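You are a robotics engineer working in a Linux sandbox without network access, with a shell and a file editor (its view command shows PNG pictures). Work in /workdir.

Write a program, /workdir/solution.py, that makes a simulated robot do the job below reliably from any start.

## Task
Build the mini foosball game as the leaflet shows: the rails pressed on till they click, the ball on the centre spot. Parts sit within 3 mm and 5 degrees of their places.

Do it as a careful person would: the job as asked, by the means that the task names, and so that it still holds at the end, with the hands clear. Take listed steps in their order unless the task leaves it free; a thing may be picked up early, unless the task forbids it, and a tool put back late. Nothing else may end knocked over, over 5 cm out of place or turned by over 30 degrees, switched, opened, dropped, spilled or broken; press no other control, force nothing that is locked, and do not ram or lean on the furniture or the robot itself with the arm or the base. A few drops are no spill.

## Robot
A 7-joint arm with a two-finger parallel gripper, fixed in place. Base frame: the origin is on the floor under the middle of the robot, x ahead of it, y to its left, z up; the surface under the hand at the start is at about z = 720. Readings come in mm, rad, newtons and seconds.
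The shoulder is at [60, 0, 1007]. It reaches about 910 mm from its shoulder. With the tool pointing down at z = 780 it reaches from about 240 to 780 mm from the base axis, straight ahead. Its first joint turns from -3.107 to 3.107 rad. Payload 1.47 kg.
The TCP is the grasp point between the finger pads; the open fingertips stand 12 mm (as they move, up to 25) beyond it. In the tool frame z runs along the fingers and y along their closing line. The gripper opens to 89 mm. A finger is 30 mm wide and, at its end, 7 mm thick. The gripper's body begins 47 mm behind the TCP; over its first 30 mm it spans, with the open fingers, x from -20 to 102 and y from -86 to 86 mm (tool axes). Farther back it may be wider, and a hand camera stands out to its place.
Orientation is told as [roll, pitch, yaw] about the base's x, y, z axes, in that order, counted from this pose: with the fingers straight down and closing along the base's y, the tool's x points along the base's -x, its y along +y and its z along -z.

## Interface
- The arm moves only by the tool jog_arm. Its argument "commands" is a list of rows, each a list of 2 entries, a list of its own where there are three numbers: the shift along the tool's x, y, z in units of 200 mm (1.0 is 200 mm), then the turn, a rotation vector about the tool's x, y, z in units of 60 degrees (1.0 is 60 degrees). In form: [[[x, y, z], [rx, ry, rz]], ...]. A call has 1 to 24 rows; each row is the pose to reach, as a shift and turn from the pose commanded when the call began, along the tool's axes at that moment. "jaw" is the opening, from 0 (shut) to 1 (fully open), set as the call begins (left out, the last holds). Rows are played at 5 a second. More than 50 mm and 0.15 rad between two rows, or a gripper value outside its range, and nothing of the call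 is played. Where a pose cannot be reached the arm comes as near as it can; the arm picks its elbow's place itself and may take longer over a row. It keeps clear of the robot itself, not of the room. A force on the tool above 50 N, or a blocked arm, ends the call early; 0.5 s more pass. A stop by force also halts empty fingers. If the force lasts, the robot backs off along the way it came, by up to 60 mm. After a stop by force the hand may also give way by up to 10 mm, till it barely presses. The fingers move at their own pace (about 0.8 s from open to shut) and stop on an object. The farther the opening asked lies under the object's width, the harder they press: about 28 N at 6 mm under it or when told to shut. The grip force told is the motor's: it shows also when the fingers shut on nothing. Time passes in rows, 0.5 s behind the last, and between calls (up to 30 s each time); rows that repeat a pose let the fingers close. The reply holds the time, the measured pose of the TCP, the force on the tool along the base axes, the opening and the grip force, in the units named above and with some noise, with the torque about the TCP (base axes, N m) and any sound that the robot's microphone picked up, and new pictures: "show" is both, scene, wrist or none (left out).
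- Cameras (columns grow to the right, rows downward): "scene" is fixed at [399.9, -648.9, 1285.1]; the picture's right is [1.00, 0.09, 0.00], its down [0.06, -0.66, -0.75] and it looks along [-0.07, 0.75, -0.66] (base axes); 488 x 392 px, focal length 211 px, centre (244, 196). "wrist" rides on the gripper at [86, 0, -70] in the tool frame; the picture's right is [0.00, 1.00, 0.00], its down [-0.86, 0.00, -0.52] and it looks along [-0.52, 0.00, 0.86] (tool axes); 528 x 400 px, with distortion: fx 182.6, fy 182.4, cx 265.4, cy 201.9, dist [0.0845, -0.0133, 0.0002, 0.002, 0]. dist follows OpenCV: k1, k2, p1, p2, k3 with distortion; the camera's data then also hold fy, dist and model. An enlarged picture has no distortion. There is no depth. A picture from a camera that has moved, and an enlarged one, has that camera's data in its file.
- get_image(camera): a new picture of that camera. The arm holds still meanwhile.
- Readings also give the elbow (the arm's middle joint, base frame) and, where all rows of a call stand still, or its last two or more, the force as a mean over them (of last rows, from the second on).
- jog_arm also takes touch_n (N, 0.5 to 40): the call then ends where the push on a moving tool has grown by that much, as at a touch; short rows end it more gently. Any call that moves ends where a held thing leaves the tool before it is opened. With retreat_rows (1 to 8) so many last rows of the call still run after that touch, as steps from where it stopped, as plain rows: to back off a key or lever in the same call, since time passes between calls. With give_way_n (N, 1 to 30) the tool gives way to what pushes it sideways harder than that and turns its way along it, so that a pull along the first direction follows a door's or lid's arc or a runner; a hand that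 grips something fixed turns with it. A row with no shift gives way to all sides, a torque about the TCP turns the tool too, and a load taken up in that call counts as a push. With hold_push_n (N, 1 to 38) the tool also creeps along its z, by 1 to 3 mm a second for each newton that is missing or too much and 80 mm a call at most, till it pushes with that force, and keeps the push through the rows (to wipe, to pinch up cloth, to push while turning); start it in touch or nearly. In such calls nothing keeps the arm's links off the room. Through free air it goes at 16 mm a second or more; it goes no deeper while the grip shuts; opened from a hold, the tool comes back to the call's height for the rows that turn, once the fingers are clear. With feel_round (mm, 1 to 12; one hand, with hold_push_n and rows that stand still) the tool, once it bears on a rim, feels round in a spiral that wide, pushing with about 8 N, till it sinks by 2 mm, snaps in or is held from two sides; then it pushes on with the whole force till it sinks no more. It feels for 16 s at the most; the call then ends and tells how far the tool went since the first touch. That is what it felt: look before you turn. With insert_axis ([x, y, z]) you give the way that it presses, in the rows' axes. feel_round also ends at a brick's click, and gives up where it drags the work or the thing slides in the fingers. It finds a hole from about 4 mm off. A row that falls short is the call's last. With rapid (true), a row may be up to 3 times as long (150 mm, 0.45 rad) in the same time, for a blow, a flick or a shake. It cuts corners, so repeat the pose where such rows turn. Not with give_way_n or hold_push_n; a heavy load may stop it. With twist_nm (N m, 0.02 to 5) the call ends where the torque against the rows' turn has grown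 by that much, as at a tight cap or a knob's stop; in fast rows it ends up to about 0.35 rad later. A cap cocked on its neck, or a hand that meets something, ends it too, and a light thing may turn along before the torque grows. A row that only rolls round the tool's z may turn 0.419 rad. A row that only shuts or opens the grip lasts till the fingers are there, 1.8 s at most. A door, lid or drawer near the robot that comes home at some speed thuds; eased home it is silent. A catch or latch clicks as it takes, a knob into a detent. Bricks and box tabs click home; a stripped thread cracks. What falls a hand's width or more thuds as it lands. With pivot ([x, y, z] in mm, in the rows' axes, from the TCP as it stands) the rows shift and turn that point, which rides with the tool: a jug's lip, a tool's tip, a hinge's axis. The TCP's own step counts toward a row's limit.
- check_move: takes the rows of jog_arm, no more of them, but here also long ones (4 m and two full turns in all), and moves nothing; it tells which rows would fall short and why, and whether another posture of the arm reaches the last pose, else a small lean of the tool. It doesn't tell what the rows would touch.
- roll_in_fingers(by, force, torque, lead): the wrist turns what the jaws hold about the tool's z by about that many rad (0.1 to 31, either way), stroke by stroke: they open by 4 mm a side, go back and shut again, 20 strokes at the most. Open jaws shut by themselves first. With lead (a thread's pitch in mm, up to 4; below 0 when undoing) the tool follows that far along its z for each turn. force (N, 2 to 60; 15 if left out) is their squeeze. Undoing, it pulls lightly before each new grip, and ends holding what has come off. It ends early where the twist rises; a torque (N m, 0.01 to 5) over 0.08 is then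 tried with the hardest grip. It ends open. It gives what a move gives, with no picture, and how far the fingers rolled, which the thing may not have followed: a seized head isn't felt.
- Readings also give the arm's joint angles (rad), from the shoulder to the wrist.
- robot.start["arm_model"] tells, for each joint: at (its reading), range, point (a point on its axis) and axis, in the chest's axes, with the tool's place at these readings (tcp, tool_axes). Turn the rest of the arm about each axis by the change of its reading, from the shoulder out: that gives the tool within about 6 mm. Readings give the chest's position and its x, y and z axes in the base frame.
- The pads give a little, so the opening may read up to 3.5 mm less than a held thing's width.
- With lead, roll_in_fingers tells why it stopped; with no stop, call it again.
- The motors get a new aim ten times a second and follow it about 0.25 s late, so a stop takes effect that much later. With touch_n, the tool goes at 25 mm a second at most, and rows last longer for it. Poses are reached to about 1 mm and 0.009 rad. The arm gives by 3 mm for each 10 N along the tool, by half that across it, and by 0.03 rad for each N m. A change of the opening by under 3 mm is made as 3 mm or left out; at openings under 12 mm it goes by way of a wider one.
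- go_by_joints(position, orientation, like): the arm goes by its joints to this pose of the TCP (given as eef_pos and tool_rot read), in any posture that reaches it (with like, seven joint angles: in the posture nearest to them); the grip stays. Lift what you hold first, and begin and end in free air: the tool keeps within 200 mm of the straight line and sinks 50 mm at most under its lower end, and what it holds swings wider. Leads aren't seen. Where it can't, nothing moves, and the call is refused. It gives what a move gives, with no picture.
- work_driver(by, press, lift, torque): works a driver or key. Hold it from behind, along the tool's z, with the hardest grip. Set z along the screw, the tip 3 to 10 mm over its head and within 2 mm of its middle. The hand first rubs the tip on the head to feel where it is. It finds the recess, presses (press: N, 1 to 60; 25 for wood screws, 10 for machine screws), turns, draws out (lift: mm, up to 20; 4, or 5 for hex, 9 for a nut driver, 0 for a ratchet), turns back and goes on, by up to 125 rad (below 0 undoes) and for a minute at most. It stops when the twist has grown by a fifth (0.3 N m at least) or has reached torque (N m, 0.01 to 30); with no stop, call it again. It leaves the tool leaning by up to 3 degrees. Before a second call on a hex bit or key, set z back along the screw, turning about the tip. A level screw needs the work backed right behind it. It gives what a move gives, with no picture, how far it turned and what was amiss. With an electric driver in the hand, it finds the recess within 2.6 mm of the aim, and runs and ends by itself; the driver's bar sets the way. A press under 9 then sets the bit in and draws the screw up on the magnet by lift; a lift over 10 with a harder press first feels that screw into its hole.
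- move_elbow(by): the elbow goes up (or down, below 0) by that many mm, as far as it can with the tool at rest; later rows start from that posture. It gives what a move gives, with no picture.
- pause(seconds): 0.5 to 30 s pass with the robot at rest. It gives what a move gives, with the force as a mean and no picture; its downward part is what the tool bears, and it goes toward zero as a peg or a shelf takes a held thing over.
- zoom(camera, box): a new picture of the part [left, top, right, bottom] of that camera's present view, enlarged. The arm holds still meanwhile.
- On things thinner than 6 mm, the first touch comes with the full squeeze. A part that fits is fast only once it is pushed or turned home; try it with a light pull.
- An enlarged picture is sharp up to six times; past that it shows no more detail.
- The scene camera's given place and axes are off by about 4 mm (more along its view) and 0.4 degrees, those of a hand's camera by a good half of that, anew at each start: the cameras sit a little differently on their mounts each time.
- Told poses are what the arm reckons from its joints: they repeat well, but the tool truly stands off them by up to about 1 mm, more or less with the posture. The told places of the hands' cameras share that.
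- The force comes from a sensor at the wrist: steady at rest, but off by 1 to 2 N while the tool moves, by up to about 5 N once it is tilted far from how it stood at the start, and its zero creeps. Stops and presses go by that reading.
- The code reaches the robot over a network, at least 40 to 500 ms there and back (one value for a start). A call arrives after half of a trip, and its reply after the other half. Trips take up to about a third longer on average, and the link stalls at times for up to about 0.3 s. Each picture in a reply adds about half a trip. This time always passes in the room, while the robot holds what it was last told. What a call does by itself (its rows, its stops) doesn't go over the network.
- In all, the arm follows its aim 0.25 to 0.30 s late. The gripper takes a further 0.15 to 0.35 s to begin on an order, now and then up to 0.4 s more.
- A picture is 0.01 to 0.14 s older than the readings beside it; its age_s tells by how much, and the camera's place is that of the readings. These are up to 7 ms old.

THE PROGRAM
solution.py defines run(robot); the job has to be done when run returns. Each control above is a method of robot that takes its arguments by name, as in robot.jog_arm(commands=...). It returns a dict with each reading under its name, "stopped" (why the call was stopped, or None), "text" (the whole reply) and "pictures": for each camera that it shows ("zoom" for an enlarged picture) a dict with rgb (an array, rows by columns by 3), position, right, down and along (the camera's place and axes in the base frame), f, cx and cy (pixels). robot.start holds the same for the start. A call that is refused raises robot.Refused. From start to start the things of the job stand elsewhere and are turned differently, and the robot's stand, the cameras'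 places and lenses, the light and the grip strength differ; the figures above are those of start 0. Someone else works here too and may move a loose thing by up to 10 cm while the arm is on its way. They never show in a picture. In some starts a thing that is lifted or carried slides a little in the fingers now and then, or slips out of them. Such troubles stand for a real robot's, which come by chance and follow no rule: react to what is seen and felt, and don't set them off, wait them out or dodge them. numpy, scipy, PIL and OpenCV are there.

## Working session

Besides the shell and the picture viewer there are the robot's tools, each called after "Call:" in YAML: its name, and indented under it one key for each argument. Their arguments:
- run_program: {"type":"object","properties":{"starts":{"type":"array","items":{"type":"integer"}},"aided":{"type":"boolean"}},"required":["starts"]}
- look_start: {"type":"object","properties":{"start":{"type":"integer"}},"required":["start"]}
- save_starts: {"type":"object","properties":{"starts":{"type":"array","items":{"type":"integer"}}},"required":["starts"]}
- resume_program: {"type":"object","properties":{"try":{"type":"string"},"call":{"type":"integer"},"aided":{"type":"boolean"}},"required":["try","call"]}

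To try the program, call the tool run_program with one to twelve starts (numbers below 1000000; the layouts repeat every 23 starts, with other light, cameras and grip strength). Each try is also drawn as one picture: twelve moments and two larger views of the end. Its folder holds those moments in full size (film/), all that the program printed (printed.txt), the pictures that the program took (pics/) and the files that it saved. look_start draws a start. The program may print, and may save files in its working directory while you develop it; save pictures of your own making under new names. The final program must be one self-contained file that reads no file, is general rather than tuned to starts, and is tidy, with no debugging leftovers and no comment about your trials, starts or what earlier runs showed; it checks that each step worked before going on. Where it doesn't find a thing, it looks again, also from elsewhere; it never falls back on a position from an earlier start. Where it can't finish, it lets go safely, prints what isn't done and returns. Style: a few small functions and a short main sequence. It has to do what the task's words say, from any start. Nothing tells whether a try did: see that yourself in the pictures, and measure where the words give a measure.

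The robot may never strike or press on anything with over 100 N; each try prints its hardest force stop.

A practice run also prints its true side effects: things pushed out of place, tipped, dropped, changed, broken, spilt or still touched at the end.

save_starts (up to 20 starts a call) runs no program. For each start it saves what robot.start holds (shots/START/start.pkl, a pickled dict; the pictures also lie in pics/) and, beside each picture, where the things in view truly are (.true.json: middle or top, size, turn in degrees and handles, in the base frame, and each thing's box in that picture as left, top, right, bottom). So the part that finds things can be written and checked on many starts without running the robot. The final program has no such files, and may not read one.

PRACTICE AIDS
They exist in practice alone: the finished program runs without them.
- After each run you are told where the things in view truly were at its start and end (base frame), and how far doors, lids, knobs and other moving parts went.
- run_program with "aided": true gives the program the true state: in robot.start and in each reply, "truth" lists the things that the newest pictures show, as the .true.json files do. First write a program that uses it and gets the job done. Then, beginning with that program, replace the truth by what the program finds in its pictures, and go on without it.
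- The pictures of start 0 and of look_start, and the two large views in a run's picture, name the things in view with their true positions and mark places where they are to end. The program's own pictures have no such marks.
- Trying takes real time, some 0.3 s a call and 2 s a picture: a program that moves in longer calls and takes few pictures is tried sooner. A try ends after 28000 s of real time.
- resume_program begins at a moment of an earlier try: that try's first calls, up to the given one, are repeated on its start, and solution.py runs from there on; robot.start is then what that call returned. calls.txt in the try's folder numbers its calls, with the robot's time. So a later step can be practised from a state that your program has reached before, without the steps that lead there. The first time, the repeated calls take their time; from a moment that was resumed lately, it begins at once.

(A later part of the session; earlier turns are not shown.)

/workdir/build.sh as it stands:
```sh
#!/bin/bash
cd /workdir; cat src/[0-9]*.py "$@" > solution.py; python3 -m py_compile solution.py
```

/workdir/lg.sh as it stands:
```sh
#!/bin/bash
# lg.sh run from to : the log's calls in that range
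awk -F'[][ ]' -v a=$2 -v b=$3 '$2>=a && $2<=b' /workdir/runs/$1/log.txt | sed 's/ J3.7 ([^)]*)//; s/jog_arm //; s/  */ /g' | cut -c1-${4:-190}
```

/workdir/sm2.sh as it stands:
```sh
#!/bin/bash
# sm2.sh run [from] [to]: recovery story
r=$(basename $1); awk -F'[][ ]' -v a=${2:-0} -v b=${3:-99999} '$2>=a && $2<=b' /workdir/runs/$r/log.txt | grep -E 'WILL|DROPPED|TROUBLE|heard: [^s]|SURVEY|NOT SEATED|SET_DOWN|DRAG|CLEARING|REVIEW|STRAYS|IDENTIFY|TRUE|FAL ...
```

Call:
run_program:
  starts: [300,301,302,303,304,305,306,307,308,309,310,311]

```text
start 300: the program ran to its end; ended at 1148 s after 620 calls; force stops 0; side effects: none; picture: runs/032_start300/film.png
truly, at the start (base frame, mm): game board middle [470.0, 533.0, 732.0], turned -41.0 degrees; corner post middle [311.0, 403.0, 762.0], turned -16.0 degrees; corner post middle [410.0, 193.0, 762.0], turned 78.0 degrees; corner post middle [177.0, 497.0, 762.0], turned -176.0 degrees; corner post middle [352.0, 308.0, 762.0], turned 43.0 degrees; side wall middle [562.0, 295.0, 754.0], turned 45.0 degrees; red goal wall middle [435.0, 334.0, 750.0], turned -54.0 degrees; side wall middle [593.0, 264.0, 754.0], turned 45.0 degrees; blue goal wall middle [289.0, 504.0, 750.0], turned -43.0 degrees; red two-player rod middle [203.0, 664.0, 758.0], turned -44.0 degrees; blue three-player rod middle [195.0, 732.0, 758.0], turned 136.0 degrees; red three-player rod middle [126.0, 739.0, 758.0], turned -44.0 degrees; blue two-player rod middle [272.0, 657.0, 758.0], turned 136.0 degrees; long rail middle [742.0, 302.0, 728.0], turned 39.0 degrees; short rail middle [596.0, 135.0, 728.0], turned 28.0 degrees; long rail middle [731.0, 181.0, 728.0], turned -133.0 degrees
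truly, at the end (base frame, mm): game board middle [435.0, 488.0, 732.0], turned -41.0 degrees; corner post middle [490.0, 326.0, 770.0], turned -41.0 degrees; corner post middle [604.0, 458.0, 770.0], turned -131.0 degrees; corner post middle [381.0, 651.0, 770.0], turned -131.0 degrees; corner post middle [267.0, 518.0, 770.0], turned 49.0 degrees; side wall middle [493.0, 554.0, 774.0], turned 139.0 degrees; red goal wall middle [316.0, 591.0, 774.0], turned 49.0 degrees; side wall middle [378.0, 423.0, 774.0], turned 139.0 degrees; blue goal wall middle [554.0, 385.0, 774.0], turned -131.0 degrees; red two-player rod middle [342.0, 541.0, 776.0], turned -41.0 degrees; blue three-player rod middle [424.0, 528.0, 776.0], turned 139.0 degrees; red three-player rod middle [448.0, 449.0, 776.0], turned -41.0 degrees; blue two-player rod middle [529.0, 436.0, 776.0], turned 139.0 degrees; small ball middle [435.0, 488.0, 753.0], turned -36.0 degrees; long rail middle [493.0, 554.0, 804.0], turned 139.0 degrees; short rail middle [323.0, 584.0, 804.0], turned 49.0 degrees

start 301: the program ran to its end; ended at 1145 s after 659 calls; force stops 0; side effects: none; picture: runs/032_start301/film.png
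truly, at the start (base frame, mm): game board middle [513.0, 160.0, 732.0], turned -92.0 degrees; corner post middle [316.0, 331.0, 762.0], turned -13.0 degrees; corner post middle [298.0, 383.0, 762.0], turned 1.0 degrees; corner post middle [333.0, -115.0, 762.0], turned -129.0 degrees; corner post middle [296.0, -44.0, 762.0], turned 119.0 degrees; side wall middle [534.0, -59.0, 754.0], turned -2.0 degrees; red goal wall middle [347.0, 47.0, 750.0], turned 86.0 degrees; side wall middle [533.0, -103.0, 754.0], turned -2.0 degrees; blue goal wall middle [364.0, 255.0, 750.0], turned -90.0 degrees; red two-player rod middle [479.0, 478.0, 758.0], turned -100.0 degrees; blue three-player rod middle [531.0, 523.0, 758.0], turned 80.0 degrees; red three-player rod middle [498.0, 584.0, 758.0], turned -100.0 degrees; blue two-player rod middle [511.0, 417.0, 758.0], turned 80.0 degrees; small ball middle [303.0, 593.0, 734.0], turned -102.0 degrees; long rail middle [441.0, -175.0, 728.0], turned -3.0 degrees; short rail middle [375.0, -257.0, 728.0], turned 0.0 degrees
truly, at the end (base frame, mm): game board middle [513.0, 160.0, 732.0], turned -92.0 degrees; corner post middle [421.0, 16.0, 770.0], turned -92.0 degrees; corner post middle [596.0, 10.0, 770.0], turned -92.0 degrees; corner post middle [605.0, 304.0, 770.0], turned -92.0 degrees; corner post middle [431.0, 310.0, 770.0], turned 178.0 degrees; side wall middle [600.0, 157.0, 774.0], turned 88.0 degrees; red goal wall middle [518.0, 318.0, 774.0], turned -2.0 degrees; side wall middle [426.0, 163.0, 774.0], turned 88.0 degrees; blue goal wall middle [507.0, 3.0, 774.0], turned 178.0 degrees; red two-player rod middle [495.0, 266.0, 776.0], turned -92.0 degrees; blue three-player rod middle [536.0,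 194.0, 776.0], turned 88.0 degrees; red three-player rod middle [491.0, 126.0, 776.0], turned -92.0 degrees; blue two-player rod middle [532.0, 55.0, 776.0], turned 88.0 degrees; small ball middle [513.0, 160.0, 753.0], turned -163.0 degrees; long rail middle [600.0, 157.0, 804.0], turned 88.0 degrees; short rail middle [508.0, 13.0, 804.0], turned -2.0 degrees

start 302: the program ran to its end; ended at 1334 s after 665 calls; force stops 0; side effects: none; picture: runs/032_start302/film.png
truly, at the start (base frame, mm): game board middle [521.0, 94.0, 732.0], turned -88.0 degrees; corner post middle [283.0, 276.0, 762.0], turned 151.0 degrees; corner post middle [319.0, 226.0, 762.0], turned 119.0 degrees; corner post middle [304.0, 41.0, 762.0], turned -153.0 degrees; corner post middle [311.0, -35.0, 762.0], turned 127.0 degrees; side wall middle [506.0, -124.0, 754.0], turned 3.0 degrees; red goal wall middle [377.0, 13.0, 750.0], turned -87.0 degrees; side wall middle [509.0, -168.0, 754.0], turned 3.0 degrees; blue goal wall middle [374.0, 200.0, 750.0], turned -86.0 degrees; red two-player rod middle [474.0, 379.0, 758.0], turned -90.0 degrees; blue three-player rod middle [517.0, 433.0, 758.0], turned 90.0 degrees; red three-player rod middle [473.0, 487.0, 758.0], turned -90.0 degrees; blue two-player rod middle [517.0, 325.0, 758.0], turned 90.0 degrees; small ball middle [357.0, 561.0, 734.0], turned -107.0 degrees; long rail middle [415.0, -219.0, 728.0], turned 1.0 degrees; short rail middle [378.0, -300.0, 728.0], turned 179.0 degrees
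truly, at the end (base frame, mm): game board middle [521.0, 94.0, 732.0], turned -88.0 degrees; corner post middle [439.0, -56.0, 770.0], turned 91.0 degrees; corner post middle [604.0, 244.0, 770.0], turned 92.0 degrees; corner post middle [613.0, -50.0, 770.0], turned -178.0 degrees; corner post middle [429.0, 239.0, 770.0], turned -178.0 degrees; side wall middle [609.0, 97.0, 774.0], turned 92.0 degrees; red goal wall middle [517.0, 252.0, 774.0], turned 2.0 degrees; side wall middle [434.0, 92.0, 774.0], turned 92.0 degrees; blue goal wall middle [526.0, -63.0, 774.0], turned -178.0 degrees; red two-player rod middle [496.0, 199.0, 776.0], turned -88.0 degrees; blue three-player rod middle [542.0, 130.0, 776.0], turned 92.0 degrees; red three-player rod middle [501.0, 58.0, 776.0], turned -88.0 degrees; blue two-player rod middle [547.0, -10.0, 776.0], turned 92.0 degrees; small ball middle [521.0, 94.0, 753.0], turned -157.0 degrees; long rail middle [609.0, 97.0, 804.0], turned 92.0 degrees; short rail middle [517.0, 242.0, 804.0], turned -178.0 degrees

start 303: the program ran to its end; ended at 1124 s after 608 calls; force stops 0; side effects: none; picture: runs/032_start303/film.png
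truly, at the start (base frame, mm): game board middle [636.0, 109.0, 732.0], turned -90.0 degrees; corner post middle [471.0, 314.0, 762.0], turned -119.0 degrees; corner post middle [389.0, 280.0, 762.0], turned -101.0 degrees; corner post middle [438.0, 9.0, 762.0], turned 73.0 degrees; corner post middle [442.0, -78.0, 762.0], turned -3.0 degrees; side wall middle [631.0, -111.0, 754.0], turned 0.0 degrees; red goal wall middle [488.0, 2.0, 750.0], turned -93.0 degrees; side wall middle [631.0, -155.0, 754.0], turned 0.0 degrees; blue goal wall middle [438.0, 158.0, 750.0], turned -89.0 degrees; red two-player rod middle [634.0, 402.0, 758.0], turned -72.0 degrees; blue three-player rod middle [658.0, 466.0, 758.0], turned 108.0 degrees; red three-player rod middle [600.0, 504.0, 758.0], turned -72.0 degrees; blue two-player rod middle [755.0, 385.0, 758.0], turned 103.0 degrees; small ball middle [410.0, 494.0, 734.0], turned -90.0 degrees; long rail middle [552.0, -212.0, 728.0], turned 5.0 degrees; short rail middle [511.0, -297.0, 728.0], turned 1.0 degrees
truly, at the end (base frame, mm): game board middle [636.0, 109.0, 732.0], turned -90.0 degrees; corner post middle [724.0, -37.0, 770.0], turned -180.0 degrees; corner post middle [723.0, 257.0, 770.0], turned -90.0 degrees; corner post middle [548.0, 256.0, 770.0], turned 90.0 degrees; corner post middle [550.0, -38.0, 770.0], turned 0.0 degrees; side wall middle [723.0, 109.0, 774.0], turned 90.0 degrees; red goal wall middle [635.0, 267.0, 774.0], turned 0.0 degrees; side wall middle [549.0, 109.0, 774.0], turned 90.0 degrees; blue goal wall middle [636.0, -48.0, 774.0], turned -180.0 degrees; red two-player rod middle [615.0, 214.0, 776.0], turned -90.0 degrees; blue three-player rod middle [658.0, 144.0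, 776.0], turned 90.0 degrees; red three-player rod middle [615.0, 74.0, 776.0], turned -90.0 degrees; blue two-player rod middle [659.0, 5.0, 776.0], turned 90.0 degrees; small ball middle [636.0, 109.0, 753.0], turned -120.0 degrees; long rail middle [723.0, 109.0, 804.0], turned 90.0 degrees; short rail middle [635.0, 257.0, 804.0], turned 0.0 degrees

start 304: the program ran to its end; ended at 1195 s after 630 calls; force stops 0; side effects: none; picture: runs/032_start304/film.png
truly, at the start (base frame, mm): game board middle [367.0, 496.0, 732.0], turned -44.0 degrees; corner post middle [121.0, 371.0, 762.0], turned 117.0 degrees; corner post middle [226.0, 272.0, 762.0], turned 112.0 degrees; corner post middle [142.0, 326.0, 762.0], turned 168.0 degrees; corner post middle [320.0, 182.0, 762.0], turned 77.0 degrees; side wall middle [470.0, 299.0, 754.0], turned 42.0 degrees; red goal wall middle [295.0, 314.0, 750.0], turned -62.0 degrees; side wall middle [499.0, 266.0, 754.0], turned 42.0 degrees; blue goal wall middle [141.0, 447.0, 750.0], turned -56.0 degrees; red two-player rod middle [114.0, 692.0, 758.0], turned -44.0 degrees; blue three-player rod middle [105.0, 761.0, 758.0], turned 136.0 degrees; red three-player rod middle [36.0, 767.0, 758.0], turned -44.0 degrees; blue two-player rod middle [183.0, 686.0, 758.0], turned 136.0 degrees; small ball middle [-48.0, 560.0, 734.0], turned -64.0 degrees; long rail middle [543.0, 227.0, 728.0], turned 45.0 degrees; short rail middle [521.0, 81.0, 728.0], turned 43.0 degrees
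truly, at the end (base frame, mm): game board middle [367.0, 496.0, 732.0], turned -44.0 degrees; corner post middle [410.0, 331.0, 770.0], turned 46.0 degrees; corner post middle [200.0, 537.0, 770.0], turned 136.0 degrees; corner post middle [323.0, 662.0, 770.0], turned 46.0 degrees; corner post middle [533.0, 456.0, 770.0], turned 45.0 degrees; side wall middle [428.0, 558.0, 774.0], turned 136.0 degrees; red goal wall middle [253.0, 606.0, 774.0], turned 46.0 degrees; side wall middle [305.0, 435.0, 774.0], turned 136.0 degrees; blue goal wall middle [478.0, 386.0, 774.0], turned -135.0 degrees; red two-player rod middle [276.0, 554.0, 776.0], turned -45.0 degrees; blue three-player rod middle [357.0, 537.0, 776.0], turned 135.0 degrees; red three-player rod middle [377.0, 457.0, 776.0], turned -45.0 degrees; blue two-player rod middle [457.0, 439.0, 776.0], turned 135.0 degrees; small ball middle [367.0, 496.0, 753.0], turned -110.0 degrees; long rail middle [428.0, 558.0, 804.0], turned 136.0 degrees; short rail middle [261.0, 599.0, 804.0], turned 46.0 degrees

start 305: the program ran to its end; ended at 1101 s after 596 calls; force stops 0; side effects: none; picture: runs/032_start305/film.png
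truly, at the start (base frame, mm): game board middle [555.0, 112.0, 732.0], turned 89.0 degrees; corner post middle [276.0, 206.0, 762.0], turned -11.0 degrees; corner post middle [370.0, 304.0, 762.0], turned -47.0 degrees; corner post middle [332.0, 96.0, 762.0], turned 2.0 degrees; corner post middle [305.0, 161.0, 762.0], turned 70.0 degrees; side wall middle [461.0, -122.0, 754.0], turned 3.0 degrees; red goal wall middle [346.0, 8.0, 750.0], turned -145.0 degrees; side wall middle [463.0, -166.0, 754.0], turned 3.0 degrees; blue goal wall middle [410.0, 180.0, 750.0], turned -90.0 degrees; red two-player rod middle [440.0, 428.0, 758.0], turned -94.0 degrees; blue three-player rod middle [487.0, 479.0, 758.0], turned 86.0 degrees; red three-player rod middle [526.0, 574.0, 747.0], turned -78.0 degrees; blue two-player rod middle [479.0, 371.0, 758.0], turned 86.0 degrees; small ball middle [317.0, 551.0, 734.0], turned -96.0 degrees; long rail middle [439.0, -221.0, 728.0], turned 4.0 degrees; short rail middle [444.0, -405.0, 728.0], turned 1.0 degrees
truly, at the end (base frame, mm): game board middle [555.0, 112.0, 732.0], turned 89.0 degrees; corner post middle [467.0, -34.0, 770.0], turned -91.0 degrees; corner post middle [644.0, 259.0, 770.0], turned -90.0 degrees; corner post middle [470.0, 260.0, 770.0], turned -1.0 degrees; corner post middle [641.0, -36.0, 770.0], turned -1.0 degrees; side wall middle [643.0, 111.0, 774.0], turned 89.0 degrees; red goal wall middle [553.0, -46.0, 774.0], turned 179.0 degrees; side wall middle [469.0, 113.0, 774.0], turned 89.0 degrees; blue goal wall middle [557.0, 270.0, 774.0], turned -1.0 degrees; red two-player rod middle [576.0, 7.0, 776.0], turned 89.0 degrees; blue three-player rod middle [535.0, 77.0, 776.0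], turned -90.0 degrees; red three-player rod middle [579.0, 147.0, 776.0], turned 89.0 degrees; blue two-player rod middle [536.0, 218.0, 776.0], turned -91.0 degrees; small ball middle [555.0, 112.0, 753.0], turned -156.0 degrees; long rail middle [643.0, 111.0, 804.0], turned 89.0 degrees; short rail middle [553.0, -35.0, 804.0], turned -1.0 degrees

start 306: the program ran to its end; ended at 1033 s after 607 calls; force stops 0; side effects: none; picture: runs/032_start306/film.png
truly, at the start (base frame, mm): game board middle [399.0, 399.0, 732.0], turned -41.0 degrees; corner post middle [150.0, 347.0, 762.0], turned -31.0 degrees; corner post middle [108.0, 381.0, 762.0], turned -24.0 degrees; corner post middle [267.0, 226.0, 762.0], turned -32.0 degrees; corner post middle [398.0, 68.0, 762.0], turned 111.0 degrees; side wall middle [522.0, 212.0, 754.0], turned 44.0 degrees; red goal wall middle [351.0, 228.0, 750.0], turned -47.0 degrees; side wall middle [552.0, 181.0, 754.0], turned 44.0 degrees; blue goal wall middle [205.0, 359.0, 750.0], turned -44.0 degrees; red two-player rod middle [142.0, 535.0, 758.0], turned -45.0 degrees; blue three-player rod middle [134.0, 604.0, 758.0], turned 135.0 degrees; red three-player rod middle [65.0, 611.0, 758.0], turned -45.0 degrees; blue two-player rod middle [210.0, 527.0, 758.0], turned 135.0 degrees; small ball middle [-24.0, 629.0, 734.0], turned -72.0 degrees; long rail middle [578.0, 122.0, 728.0], turned 45.0 degrees; short rail middle [596.0, -18.0, 728.0], turned 57.0 degrees
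truly, at the end (base frame, mm): game board middle [399.0, 399.0, 732.0], turned -41.0 degrees; corner post middle [567.0, 369.0, 770.0], turned -131.0 degrees; corner post middle [231.0, 430.0, 770.0], turned -41.0 degrees; corner post middle [453.0, 237.0, 770.0], turned -41.0 degrees; corner post middle [345.0, 562.0, 770.0], turned 139.0 degrees; side wall middle [457.0, 465.0, 774.0], turned 139.0 degrees; red goal wall middle [280.0, 502.0, 774.0], turned 49.0 degrees; side wall middle [342.0, 334.0, 774.0], turned 139.0 degrees; blue goal wall middle [518.0, 296.0, 774.0], turned -131.0 degrees; red two-player rod middle [306.0, 452.0, 776.0], turned -41.0 degrees; blue three-player rod middle [387.0, 438.0, 776.0], turned 139.0 degrees; red three-player rod middle [412.0, 360.0, 776.0], turned -41.0 degrees; blue two-player rod middle [492.0, 346.0, 776.0], turned 139.0 degrees; small ball middle [399.0, 399.0, 753.0], turned -112.0 degrees; long rail middle [342.0, 334.0, 804.0], turned 139.0 degrees; short rail middle [510.0, 303.0, 804.0], turned 49.0 degrees

start 307: the program ran to its end; ended at 982 s after 579 calls; force stops 0; side effects: none; picture: runs/032_start307/film.png
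truly, at the start (base frame, mm): game board middle [539.0, 102.0, 732.0], turned -89.0 degrees; corner post middle [318.0, 237.0, 762.0], turned 87.0 degrees; corner post middle [297.0, 280.0, 762.0], turned -7.0 degrees; corner post middle [300.0, 110.0, 762.0], turned 79.0 degrees; corner post middle [313.0, 173.0, 762.0], turned -135.0 degrees; side wall middle [463.0, -120.0, 754.0], turned 5.0 degrees; red goal wall middle [343.0, 2.0, 750.0], turned -55.0 degrees; side wall middle [467.0, -164.0, 754.0], turned 5.0 degrees; blue goal wall middle [382.0, 194.0, 750.0], turned -94.0 degrees; red two-player rod middle [461.0, 410.0, 758.0], turned -83.0 degrees; blue three-player rod middle [497.0, 469.0, 758.0], turned 97.0 degrees; red three-player rod middle [540.0, 559.0, 747.0], turned -92.0 degrees; blue two-player rod middle [510.0, 361.0, 758.0], turned 97.0 degrees; small ball middle [306.0, 489.0, 734.0], turned -76.0 degrees; long rail middle [475.0, -229.0, 728.0], turned 1.0 degrees; short rail middle [343.0, -306.0, 728.0], turned -9.0 degrees
truly, at the end (base frame, mm): game board middle [539.0, 102.0, 732.0], turned -89.0 degrees; corner post middle [623.0, 251.0, 770.0], turned 91.0 degrees; corner post middle [629.0, -43.0, 770.0], turned -89.0 degrees; corner post middle [449.0, 248.0, 770.0], turned 91.0 degrees; corner post middle [455.0, -47.0, 770.0], turned -179.0 degrees; side wall middle [626.0, 104.0, 774.0], turned 91.0 degrees; red goal wall middle [535.0, 260.0, 774.0], turned 1.0 degrees; side wall middle [452.0, 100.0, 774.0], turned 91.0 degrees; blue goal wall middle [542.0, -56.0, 774.0], turned -179.0 degrees; red two-player rod middle [515.0, 206.0, 776.0], turned -89.0 degrees; blue three-player rod middle [559.0, 137.0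, 776.0], turned 91.0 degrees; red three-player rod middle [519.0, 67.0, 776.0], turned -89.0 degrees; blue two-player rod middle [563.0, -3.0, 776.0], turned 91.0 degrees; small ball middle [539.0, 102.0, 753.0], turned -135.0 degrees; long rail middle [626.0, 104.0, 804.0], turned 91.0 degrees; short rail middle [542.0, -45.0, 804.0], turned 1.0 degrees

start 308: the program ran to its end; ended at 1025 s after 598 calls; force stops 0; side effects: none; picture: runs/032_start308/film.png
truly, at the start (base frame, mm): game board middle [505.0, 218.0, 732.0], turned -91.0 degrees; corner post middle [379.0, 457.0, 762.0], turned 48.0 degrees; corner post middle [284.0, 266.0, 762.0], turned -99.0 degrees; corner post middle [273.0, 176.0, 762.0], turned -81.0 degrees; corner post middle [279.0, 103.0, 762.0], turned 177.0 degrees; side wall middle [487.0, -26.0, 754.0], turned -2.0 degrees; red goal wall middle [362.0, 98.0, 750.0], turned -93.0 degrees; side wall middle [486.0, -70.0, 754.0], turned -2.0 degrees; blue goal wall middle [361.0, 325.0, 750.0], turned -92.0 degrees; red two-player rod middle [512.0, 521.0, 758.0], turned -89.0 degrees; blue three-player rod middle [555.0, 576.0, 758.0], turned 91.0 degrees; red three-player rod middle [511.0, 629.0, 758.0], turned -89.0 degrees; blue two-player rod middle [556.0, 468.0, 758.0], turned 91.0 degrees; small ball middle [316.0, 646.0, 734.0], turned -56.0 degrees; long rail middle [477.0, -119.0, 728.0], turned 0.0 degrees; short rail middle [357.0, -209.0, 728.0], turned -6.0 degrees
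truly, at the end (base frame, mm): game board middle [505.0, 218.0, 732.0], turned -91.0 degrees; corner post middle [416.0, 71.0, 770.0], turned -1.0 degrees; corner post middle [419.0, 365.0, 770.0], turned -91.0 degrees; corner post middle [593.0, 364.0, 770.0], turned -90.0 degrees; corner post middle [591.0, 70.0, 770.0], turned 179.0 degrees; side wall middle [592.0, 216.0, 774.0], turned 89.0 degrees; red goal wall middle [506.0, 375.0, 774.0], turned -1.0 degrees; side wall middle [418.0, 218.0, 774.0], turned 89.0 degrees; blue goal wall middle [503.0, 60.0, 774.0], turned 179.0 degrees; red two-player rod middle [485.0, 322.0, 776.0], turned -91.0 degrees; blue three-player rod middle [527.0, 252.0, 776.0], turned 89.0 degrees; red three-player rod middle [483.0, 183.0, 776.0], turned -91.0 degrees; blue two-player rod middle [525.0, 112.0, 776.0], turned 89.0 degrees; small ball middle [505.0, 218.0, 753.0], turned -86.0 degrees; long rail middle [592.0, 216.0, 804.0], turned 89.0 degrees; short rail middle [503.0, 70.0, 804.0], turned -1.0 degrees

start 309: the program ran to its end; ended at 1055 s after 597 calls; force stops 0; side effects: none; picture: runs/032_start309/film.png
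truly, at the start (base frame, mm): game board middle [408.0, 461.0, 732.0], turned -46.0 degrees; corner post middle [104.0, 774.0, 762.0], turned -138.0 degrees; corner post middle [234.0, 334.0, 762.0], turned -146.0 degrees; corner post middle [290.0, 272.0, 762.0], turned -159.0 degrees; corner post middle [156.0, 389.0, 762.0], turned -70.0 degrees; side wall middle [534.0, 296.0, 754.0], turned 45.0 degrees; red goal wall middle [360.0, 296.0, 750.0], turned -45.0 degrees; side wall middle [565.0, 265.0, 754.0], turned 45.0 degrees; blue goal wall middle [241.0, 427.0, 750.0], turned -43.0 degrees; red two-player rod middle [-27.0, 745.0, 747.0], turned 131.0 degrees; blue three-player rod middle [174.0, 693.0, 758.0], turned 135.0 degrees; red three-player rod middle [105.0, 700.0, 758.0], turned -45.0 degrees; blue two-player rod middle [250.0, 616.0, 758.0], turned 135.0 degrees; small ball middle [-57.0, 628.0, 734.0], turned -39.0 degrees; long rail middle [567.0, 198.0, 728.0], turned 41.0 degrees; short rail middle [677.0, 142.0, 728.0], turned 59.0 degrees
truly, at the end (base frame, mm): game board middle [408.0, 461.0, 732.0], turned -46.0 degrees; corner post middle [573.0, 414.0, 770.0], turned 134.0 degrees; corner post middle [244.0, 507.0, 770.0], turned -136.0 degrees; corner post middle [370.0, 627.0, 770.0], turned -136.0 degrees; corner post middle [447.0, 294.0, 770.0], turned -136.0 degrees; side wall middle [472.0, 521.0, 774.0], turned 134.0 degrees; red goal wall middle [299.0, 575.0, 774.0], turned 44.0 degrees; side wall middle [346.0, 401.0, 774.0], turned 134.0 degrees; blue goal wall middle [517.0, 346.0, 774.0], turned -136.0 degrees; red two-player rod middle [320.0, 521.0, 776.0], turned -46.0 degrees; blue three-player rod middle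 [400.0, 501.0, 776.0], turned 134.0 degrees; red three-player rod middle [417.0, 420.0, 776.0], turned -46.0 degrees; blue two-player rod middle [496.0, 400.0, 776.0], turned 134.0 degrees; small ball middle [408.0, 461.0, 753.0], turned -84.0 degrees; long rail middle [472.0, 521.0, 804.0], turned 134.0 degrees; short rail middle [509.0, 353.0, 804.0], turned 44.0 degrees

start 310: the program ran to its end; ended at 1095 s after 612 calls; force stops 0; side effects: none; picture: runs/032_start310/film.png
truly, at the start (base frame, mm): game board middle [560.0, 202.0, 732.0], turned -90.0 degrees; corner post middle [289.0, 182.0, 762.0], turned -114.0 degrees; corner post middle [338.0, 229.0, 762.0], turned -125.0 degrees; corner post middle [297.0, 54.0, 762.0], turned 16.0 degrees; corner post middle [292.0, -28.0, 762.0], turned -71.0 degrees; side wall middle [471.0, -33.0, 754.0], turned 0.0 degrees; red goal wall middle [371.0, 97.0, 750.0], turned -75.0 degrees; side wall middle [471.0, -77.0, 754.0], turned 0.0 degrees; blue goal wall middle [413.0, 285.0, 750.0], turned -88.0 degrees; red two-player rod middle [429.0, 478.0, 758.0], turned -90.0 degrees; blue three-player rod middle [472.0, 532.0, 758.0], turned 90.0 degrees; red three-player rod middle [429.0, 586.0, 758.0], turned -90.0 degrees; blue two-player rod middle [472.0, 424.0, 758.0], turned 90.0 degrees; small ball middle [349.0, 660.0, 734.0], turned -106.0 degrees; long rail middle [425.0, -116.0, 728.0], turned 0.0 degrees; short rail middle [301.0, -231.0, 728.0], turned 102.0 degrees
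truly, at the end (base frame, mm): game board middle [561.0, 202.0, 732.0], turned -90.0 degrees; corner post middle [473.0, 349.0, 770.0], turned -90.0 degrees; corner post middle [648.0, 55.0, 770.0], turned 180.0 degrees; corner post middle [473.0, 55.0, 770.0], turned 0.0 degrees; corner post middle [648.0, 350.0, 770.0], turned 0.0 degrees; side wall middle [648.0, 202.0, 774.0], turned 90.0 degrees; red goal wall middle [560.0, 360.0, 774.0], turned 0.0 degrees; side wall middle [474.0, 202.0, 774.0], turned 90.0 degrees; blue goal wall middle [560.0, 45.0, 774.0], turned 180.0 degrees; red two-player rod middle [539.0, 307.0, 776.0], turned -90.0 degrees; blue three-player rod middle [583.0, 237.0, 776.0], turned 90.0 degrees; red three-player rod middle [539.0, 168.0, 776.0], turned -90.0 degrees; blue two-player rod middle [582.0, 98.0, 776.0], turned 90.0 degrees; small ball middle [561.0, 202.0, 753.0], turned -108.0 degrees; long rail middle [648.0, 202.0, 804.0], turned 90.0 degrees; short rail middle [560.0, 55.0, 804.0], turned 180.0 degrees

start 311: the program ran to its end; ended at 1325 s after 647 calls; force stops 0; side effects: none; picture: runs/032_start311/film.png
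truly, at the start (base frame, mm): game board middle [486.0, 548.0, 732.0], turned -50.0 degrees; corner post middle [271.0, 464.0, 762.0], turned -77.0 degrees; corner post middle [409.0, 292.0, 762.0], turned -134.0 degrees; corner post middle [304.0, 410.0, 762.0], turned -170.0 degrees; corner post middle [386.0, 336.0, 762.0], turned 96.0 degrees; side wall middle [610.0, 360.0, 754.0], turned 48.0 degrees; red goal wall middle [422.0, 384.0, 750.0], turned -38.0 degrees; side wall middle [642.0, 331.0, 754.0], turned 48.0 degrees; blue goal wall middle [293.0, 516.0, 750.0], turned -45.0 degrees; red two-player rod middle [212.0, 676.0, 758.0], turned -45.0 degrees; blue three-player rod middle [204.0, 745.0, 758.0], turned 135.0 degrees; red three-player rod middle [93.0, 744.0, 747.0], turned 133.0 degrees; blue two-player rod middle [281.0, 669.0, 758.0], turned 135.0 degrees; small ball middle [-4.0, 721.0, 734.0], turned -60.0 degrees; long rail middle [722.0, 340.0, 728.0], turned 48.0 degrees; short rail middle [739.0, 208.0, 728.0], turned 49.0 degrees
truly, at the end (base frame, mm): game board middle [439.0, 490.0, 732.0], turned -50.0 degrees; corner post middle [600.0, 433.0, 770.0], turned -50.0 degrees; corner post middle [466.0, 321.0, 770.0], turned -140.0 degrees; corner post middle [411.0, 659.0, 770.0], turned -140.0 degrees; corner post middle [277.0, 547.0, 770.0], turned 130.0 degrees; side wall middle [505.0, 546.0, 774.0], turned 130.0 degrees; red goal wall middle [337.0, 611.0, 774.0], turned 40.0 degrees; side wall middle [372.0, 434.0, 774.0], turned 130.0 degrees; blue goal wall middle [540.0, 370.0, 774.0], turned -140.0 degrees; red two-player rod middle [355.0, 557.0, 776.0], turned -50.0 degrees; blue three-player rod middle [433.0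, 531.0, 776.0], turned 130.0 degrees; red three-player rod middle [446.0, 450.0, 776.0], turned -50.0 degrees; blue two-player rod middle [523.0, 424.0, 776.0], turned 130.0 degrees; small ball middle [439.0, 490.0, 753.0], turned -44.0 degrees; long rail middle [505.0, 546.0, 804.0], turned 130.0 degrees; short rail middle [533.0, 378.0, 804.0], turned 40.0 degrees
```

```bash
cd /workdir && for s in $(seq 300 311); do echo "== $s snaps $(grep -c 'heard: .*snap' runs/032_start$s/log.txt) printed: $(cat runs/032_start$s/printed.txt)"; W=150 ./sm2.sh 032_start$s | grep -v 'STRAYS \[\]'; done
```

```text
== 300 snaps 4 printed: 
[49 97] SURVEY missing []
[194 434] SET_DOWN red goal wall done
[206 462] SET_DOWN blue goal wall done
[620 1148] END cpu 115 views 207
== 301 snaps 4 printed: 
[50 96] SURVEY missing []
[267 461] (353.5 254.7 895.5) stopped in row 6: the held thing left the tool; the commanded pose is now the measured one
[267 461] TROUBLE in insert it slipped out of the fingers
[281 489] FALLEN blue goal wall 0.28(346 256 724)(0 1.0 0) 0.27(346 256 724)(0 1.0 0) 0.11(332 257 758)(0 -0.7 -0.7) 0.10(349 258 724)(0 1.0 0) 0.02(3
[291 530] IDENTIFY blue goal wall 2 (345.9 255.9 723.6)(0 1.00 0)
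[302 563] SET_DOWN blue goal wall done
[311 585] IDENTIFY blue goal wall 1 (507.4 -16.4 815.7)(0 1.00 0)
[659 1145] END cpu 134 views 233
== 302 snaps 4 printed: 
[47 98] SURVEY missing []
[431 796] (465.0 -196.1 869.3) stopped in row 10: the held thing left the tool; the commanded pose is now the measured one
[431 796] TROUBLE in insert it slipped out of the fingers
[446 824] FALLEN long rail 0.56(434 -246 718)(0 0.1 1.0) 0.54(434 -247 718)(0 -0.1 1.0) 0.54(434 -247 718)(0 -0.1 1.0) 0.23(432 -235 733)(0.1 0.9 0.4)
[456 873] IDENTIFY long rail 3 (434.7 -253.0 726.8)(0 0.99 0.14)
[474 950] SET_DOWN long rail done
[483 974] IDENTIFY long rail 1 (431.4 246.5 819.5)(0 -1.00 -0.03)
[500 1040] SET_DOWN long rail done
[509 1063] IDENTIFY long rail 1 (442.8 -57.6 812.2)(0 0.02 1.00)
[665 1334] END cpu 176 views 227
== 303 snaps 4 printed: 
[47 99] FALLEN blue 2-player rod 0.33(739 381 776)(-0.3 0 1.0) 0.17(736 381 768)(-0.2 0 -1.0) 0.14(742 375 767)(-0.2 0.4 -0.9)
[47 99] SURVEY missing []
[102 241] INSPECT corner post (-3.52 -2.87 0.13)(-1.81 2.25 0.10) 0.72 NOT SEATED
[111 265] IDENTIFY corner post 1 (722.4 256.9 728.0)(0 0 1.00)
[374 712] IDENTIFY blue 2-player rod 1 (738.9 381.0 776.1)(-0.31 -0.01 0.95)
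[608 1124] END cpu 167 views 213
== 304 snaps 4 printed: 
[49 101] SURVEY missing []
[483 898] TROUBLE in grasp it is not where it was
[500 933] FALLEN short rail 0.63(605 102 719)(0 0 1.0) 0.63(605 102 719)(0 0 1.0) 0.62(605 102 719)(0 0 1.0) 0.20(576 75 720)(0 0 1.0) 0.13(974 188 74
[510 976] IDENTIFY short rail 3 (604.8 102.3 720.2)(0 0.01 1.00)
[630 1195] END cpu 130 views 217
== 305 snaps 4 printed: 
[52 102] SURVEY missing []
[596 1101] END cpu 118 views 209
== 306 snaps 4 printed: 
[47 90] SURVEY missing []
[509 834] TROUBLE in grasp it is not where it was
[525 865] FALLEN short rail 0.68(646 -60 719)(0 0 1.0) 0.68(646 -60 719)(0 0 1.0) 0.67(646 -60 719)(0 0 1.0) 0.32(648 -61 727)(0.1 -0.3 0.9) 0.20(623 
[535 905] IDENTIFY short rail 3 (645.3 -59.8 720.2)(0 -0.02 1.00)
[607 1033] END cpu 131 views 217
== 307 snaps 4 printed: 
[52 101] SURVEY missing []
[579 982] END cpu 119 views 208
== 308 snaps 4 printed: 
[49 97] SURVEY missing []
[598 1025] END cpu 115 views 209
== 309 snaps 4 printed: 
[52 100] SURVEY missing []
[597 1054] END cpu 114 views 204
== 310 snaps 4 printed: 
[48 99] SURVEY missing []
[444 790] SET_DOWN long rail done
[453 813] IDENTIFY long rail 1 (479.0 56.7 812.2)(0.01 0.01 1.00)
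[612 1095] END cpu 130 views 211
== 311 snaps 4 printed: 
[49 106] SURVEY missing []
[197 416] SET_DOWN red goal wall done
[210 452] SET_DOWN blue goal wall done
[337 689] TROUBLE in grasp the hand met something
[356 731] FALLEN red 3-player rod 0.36(78 729 757)(0 0 1.0) 0.36(78 729 757)(0 0 1.0) 0.35(78 729 757)(0 0 1.0) 0.24(79 730 767)(-0.1 0 1.0) 0.23(79 7
[368 799] IDENTIFY red 3-player rod 3 (77.6 729.3 758.2)(0 0.01 1.00)
[647 1325] END cpu 203 views 214
```

View /workdir/runs/032_start302/film.png

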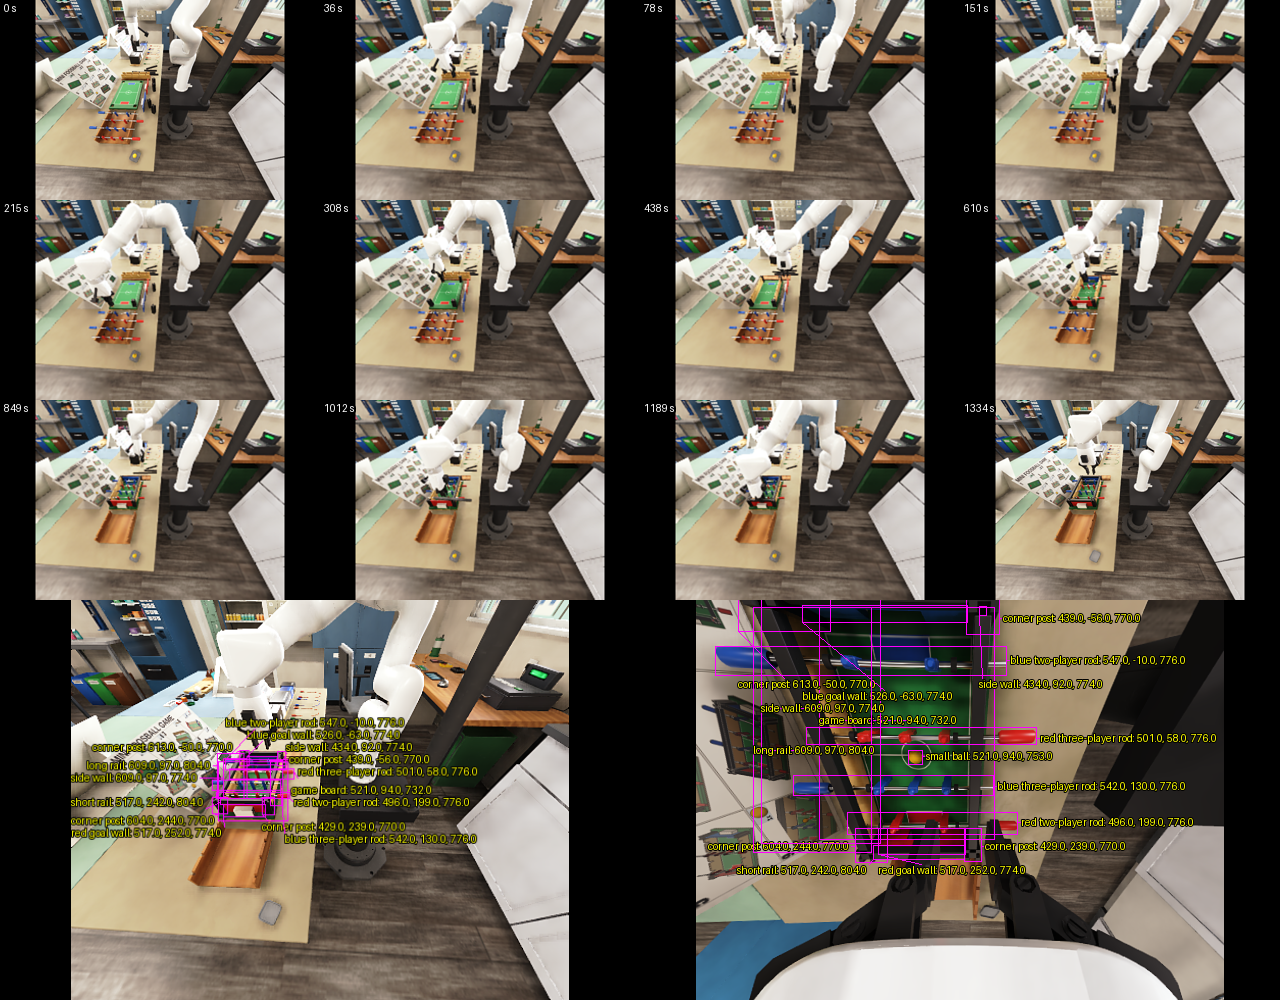

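```bash
cd /workdir && cat dbg/drop.py dbg/odds.py dbg/knock.py && ./lg.sh 032_start311 325 340
```

```text
# ======== practice only: let parts fall in mid-carry
_D=dict(rows=None,todo=None)
_KINDS=[range(0,4),range(4,6),range(6,8),range(8,12),range(12,16),range(16,17)]
_follow=Arm.follow
def _dropping(s,poses):
    _D['rows']=None; h=_D['hand']
    if h.shape in (SIDE_WALL,*RODS,*RAILS) and not _D['low'] and _D['rng'].random()<TILT:
        part=s.pose@h.held; A=part.copy(); A[:3,3]=s.pose[:3,3]
        goals=[raised(A@frame(turn=(a,0,0))@inv(A)@s.pose,10) for a in (-.75,.75)]
        goal=max(goals,key=lambda g: min(s.spare_reach(g),20)+100*min(s.wrist(g)[0],.5)+_D['rng'].random())
        with suppress(Trouble): _follow(s,path(s.pose,goal,20))
        poses=[s.pose]; LOG('WILL TILT')
    _follow(s,(poses+poses[-1:]*5)[:5],jaw=min(1,(s.opening+22)/89)); LOG('DROPPED')
    raise Trouble('dropped by the harness')
def _follow2(s,poses,**o):
    if _D['rows'] is not None:
        n=_D['rows']
        if n<len(poses):
            if n: _follow(s,poses[:n])
            _dropping(s,poses[n:])
        _D['rows']-=len(poses)
    return _follow(s,poses,**o)
Arm.follow=_follow2
_carry=Hand.carry
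def _carry2(h,pose,**kw):
    if _D['todo'] is None:
        _D['rng']=r=np.random.default_rng(int(h.arm.robot.start['pictures']['wrist']['rgb'].astype(int).sum())+SALT)
        _D['todo']={int(r.choice(k)) for k,p in zip(_KINDS,ODDS) if r.random()<p}; LOG('WILL DROP',sorted(_D['todo']))
    k=len(h.world.built); _D['hand']=h
    if k in _D['todo'] and h.shape is STEPS[k][0]:
        _D['todo'].remove(k); _D['low']=low=_D['rng'].random()<LOW; _D['rows']=int(_D['rng'].integers(2,5) if low else _D['rng'].integers(11,36))
    try: _carry(h,pose,**kw)
    except Trouble: _D['rows']=None; raise
    if _D['rows'] is not None: _dropping(h.arm,[h.arm.pose])
Hand.carry=_carry2
def _true(r,w,shape,g):
    key=shape.name.replace('2-','two-').replace('3-','three-')
    LOG('  TRUE',*[f"{_f(t['centre'],0)}y{t['yaw']:.0f}t{t['tilt']}" for t in _S['truth'] if key in t['name']])
_wrap('identify',_true,World)
SALT,ODDS,TILT,LOW=4,(.7,.4,.4,.5,1,.3),.6,.55


# ======== practice only: knock a rod out of place after the first rail is on
_strays=World.strays
_K={}
def _knocking(w):
    k=len(w.built)
    if not _K:
        r=_K['rng']=np.random.default_rng(int(w.arm.robot.start['pictures']['scene']['rgb'].astype(int).sum())+1); _K['todo']={13:r.random()<KNOCK[0],int(r.choice([14,15,16])):r.random()<KNOCK[1]}
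    if _K['todo'].pop(k,False):
        r=_K['rng']; h=Hand(w); x=r.choice([-105,35]); B=w.bench(); LOG('WILL KNOCK',k,x)
        with suppress(Trouble):
            tool=raised(B@turned(PI/2,(x,-148,75)),fingertip(0))@DOWN
            tool=min((tool,tool@turned(PI)),key=lambda p:abs(w.arm.polar(p)[3]))
            w.arm.travel(raised(tool,15),jaw=0)
            if k==13:
                w.arm.line(raised(tool,-9),2,touch_n=12); w.arm.line(frame(B[:3,0]*r.choice([-6,6]))@w.arm.pose,2,touch_n=5)
            else:
                t=frame(B[:3,1]*-30)@raised(tool,-10); w.arm.line(raised(t,25),10); w.arm.line(t,5,touch_n=5); w.arm.line(frame(B[:3,1]*r.uniform(8,16))@t,2,touch_n=5)
            w.arm.line(raised(w.arm.pose,50),5)
    return _strays(w)
World.strays=_knocking
KNOCK=(.7,.6)
[325 664] . 3 {'jaw': 0.25} (340.6 545.4 798.5) (0.0 -0.7 -140.4) F (-0.1 0.0 0.3) T (0.01 -0.02 0.01) w 22.0 
[326 666] . 6 (341.1 545.8 833.8) (-0.1 -0.7 -140.4) F (-0.2 -0.1 -0.1) T (0.02 -0.02 0.01) w 22.0 
[327 668] . 2 (340.8 545.7 882.5) (-0.1 -0.6 -140.4) F (-0.2 -0.1 0.1) T (0.01 -0.02 0.00) w 22.0 
[327 668] INSERT red 2-player rod done
[328 669] . 1 (340.7 545.6 882.0) (0.0 -0.7 -140.4) F (-0.2 -0.1 0.0) T (0.02 -0.02 0.00) w 22.0 
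[329 669] fit board 1 (-0.01 0.04 0.04)(0.00 0.00 0.08) 0.75
[330 671] . 3 (385.5 492.1 882.4) (-0.1 -0.7 -140.3) F (-0.4 0.2 0.4) T (-0.02 -0.05 0.00) w 22.0 
[331 671] fit board 1 (-0.89 0.20 0.29)(0.00 0.00 0.04) 0.76
[331 671] INSPECT red 2-player rod (-0.19 -0.18 0.52)(1.13 -0.14 -0.21) 0.76 
[331 671] PLAN red 3-player rod 1 (77.4 729.6 757.0) up (0.00 0.03 1.00) grip (-2.7 0.0 15.2) 22 lean 11 10 spin 2.33 -0.16 to (35 0 67) (0 0 1)
[332 677] . 24 {'jaw': 0.25} (222.0 611.0 881.6) (5.4 -1.6 -37.6) F (0.1 0.2 -0.1) T (-0.03 0.00 0.01) w 22.0 
[333 682] . 20 {'jaw': 0.25} (62.6 711.0 881.9) (2.0 -10.3 42.0) F (-0.3 0.3 0.1) T (-0.04 -0.03 0.00) w 22.0 
[334 682] fit red 3-player rod 1 (-0.15 -0.14 0.39)(-0.57 -0.23 0.00) 0.64
[334 682] measure red 3-player rod 0.22 (77.4 729.4 757.4) (0.00 0.02 1.00)
[335 686] . 3 {'touch_n': 5} (70.7 721.0 815.9) (1.5 -10.5 42.1) F (-0.3 0.2 0.1) T (-0.02 -0.02 0.00) w 22.0 
[336 686] fit red 3-player rod 1 (-0.13 -0.03 0.15)(-0.56 0.15 0.03) 0.64
[336 686] measure red 3-player rod 0.17 (77.3 729.2 757.5) (0.00 0.01 1.00)
[337 689] . 10 {'touch_n': 5} (72.5 724.4 801.9) (0.8 -10.4 42.2) F (-0.1 0.2 0.3) T (-0.02 0.02 0.00) w 22.0 stopped in row 7: TOUCH
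[337 689] TROUBLE in grasp the hand met something
[338 690] . 3 {'jaw': 0.25} (72.0 723.2 801.9) (0.8 -10.4 42.2) F (-0.1 0.2 0.1) T (-0.02 0.00 0.00) w 22.0 
[339 692] . 6 (68.1 718.6 836.8) (0.8 -10.4 42.2) F (0.0 0.6 0.2) T (-0.08 0.02 -0.01) w 22.0 
[340 694] . 2 (66.8 718.1 880.5) (0.9 -10.4 42.2) F (-0.4 0.7 -0.1) T (-0.09 -0.03 -0.03) w 22.0 
```

```bash
cd /workdir && cat tmp/pic.py && python3 tmp/pic.py 1 032_start311:334,336,361,364 && ./lg.sh 032_start311 368 376
```

```text
# pic.py run:call[,call] ... -> sheet of the program's pictures at (or just before) these calls
import sys,glob,cv2,numpy as np
ims=[]; scale=float(sys.argv[1])
for a in sys.argv[2:]:
    run,calls=a.split(':'); R=glob.glob(f'/workdir/runs/{run}')[0]
    zooms=[int(l.split()[0]) for l in open(R+'/calls.txt') if l.split()[-1:]==['zoom']]; files=sorted(glob.glob(R+'/pics/*_zoom.png'),key=lambda f:int(f.split('/')[-1].split('_')[0]))
    for n in calls.split(','):
        k=max(i for i,z in enumerate(zooms) if z<=int(n)); im=cv2.resize(cv2.imread(files[k]),None,fx=scale,fy=scale,interpolation=cv2.INTER_AREA)
        cv2.putText(im,f'{run[-3:]}:{zooms[k]}',(3,14),0,.5,(255,0,255),2); ims.append(im)
c=max(1,int(1620//max(i.shape[1] for i in ims))); h=max(i.shape[0] for i in ims); w=max(i.shape[1] for i in ims)
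ims=[np.pad(i,((0,h-i.shape[0]),(0,w-i.shape[1]),(0,0))) for i in ims]; c=min(c,len(ims)); ims+=[ims[0]*0]*(-len(ims)%c)
cv2.imwrite('/workdir/tmp/o.png',np.vstack([np.hstack(ims[i:i+c]) for i in range(0,len(ims),c)]))
[368 799] fit red 3-player rod 3 (0.00 0.54 1.34)(2.17 0.35 -0.07) 0.53
[368 799] measure red 3-player rod 0.37 (77.6 729.3 758.1) (0.00 0.01 1.00)
[368 799] fit red 3-player rod 3 (0.00 0.00 0.02)(0.07 0.01 -0.00) 0.53
[368 799] measure red 3-player rod 0.37 (77.6 729.3 758.2) (0.00 0.01 1.00)
[368 799] IDENTIFY red 3-player rod 3 (77.6 729.3 758.2)(0.00 0.01 1.00)
[368 799] PLAN red 3-player rod 3 (77.6 729.3 758.2) up (0.00 0.01 1.00) grip (-42.0 0.0 12.9) 22 lean 0 0 spin 2.29 -0.15 to (35 0 67) (0 0 1)
[369 815] . 9 {'jaw': np.float64(0.25)} (46.7 700.5 881.2) (0.4 -0.1 42.6) F (-0.5 0.3 0.6) T (-0.03 -0.08 0.00) w 22.0 
[370 818] . 3 {'touch_n': 5} (47.4 700.5 816.7) (0.4 -0.1 42.5) F (-0.3 0.3 0.6) T (-0.04 -0.05 0.00) w 22.0 
[371 822] . 11 {'touch_n': 5} (47.1 701.0 770.8) (0.1 0.3 42.0) F (-0.5 0.1 0.6) T (-0.01 -0.08 0.01) w 22.0 
[372 824] . 3 {'jaw': 0.01} (47.0 701.0 770.9) (0.1 0.3 42.0) F (-0.5 0.3 0.6) T (0.01 -0.08 0.03) w 10.1 
[372 824] GRASP red 3-player rod done
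[373 829] . 24 (233.8 606.6 891.3) (0.2 0.3 -30.7) F (-0.5 0.3 -0.4) T (-0.01 -0.02 0.01) w 10.1 
[374 835] . 24 (493.1 488.9 891.7) (0.2 -0.1 -140.4) F (-0.6 0.3 -0.2) T (0.00 -0.13 0.01) w 10.1 
[376 835] fit red 3-player rod 2 (0.09 0.07 0.00)(0.00 -0.53 -0.02) 0.57
[376 835] fit red 3-player rod 2 (0.55 0.10 -4.39)(0.00 -0.35 -0.02) 0.57
```

View /workdir/tmp/o.png

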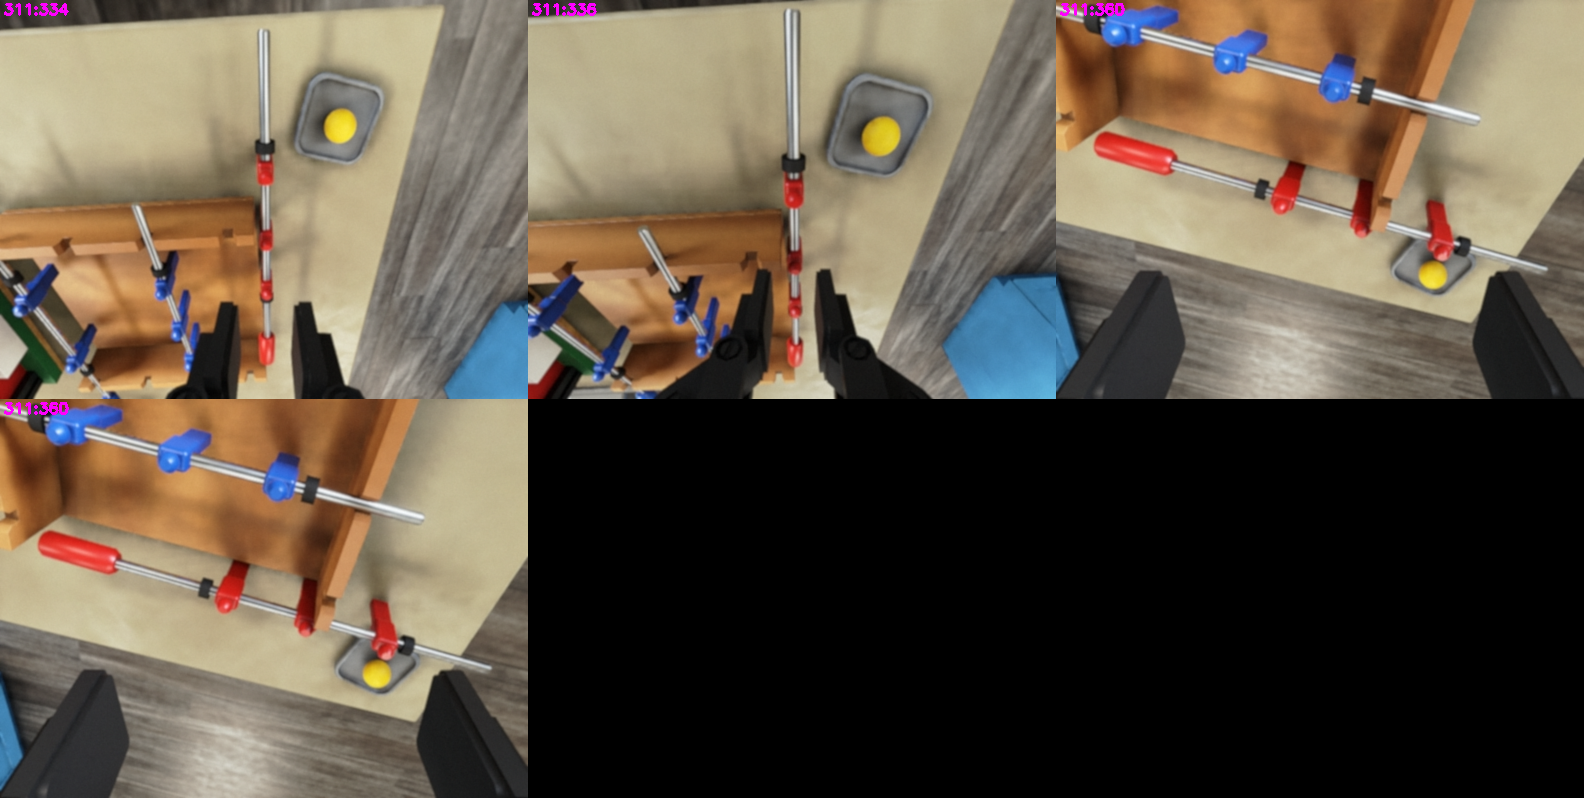

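```bash
cd /workdir && echo "SALT,ODDS,TILT,LOW=5,(.4,.3,.4,.6,.5,.3),.5,.6" > dbg/odds.py && ./build.sh dbg/log.py dbg/drop.py dbg/odds.py dbg/knock.py
```

```text
(no output)
```

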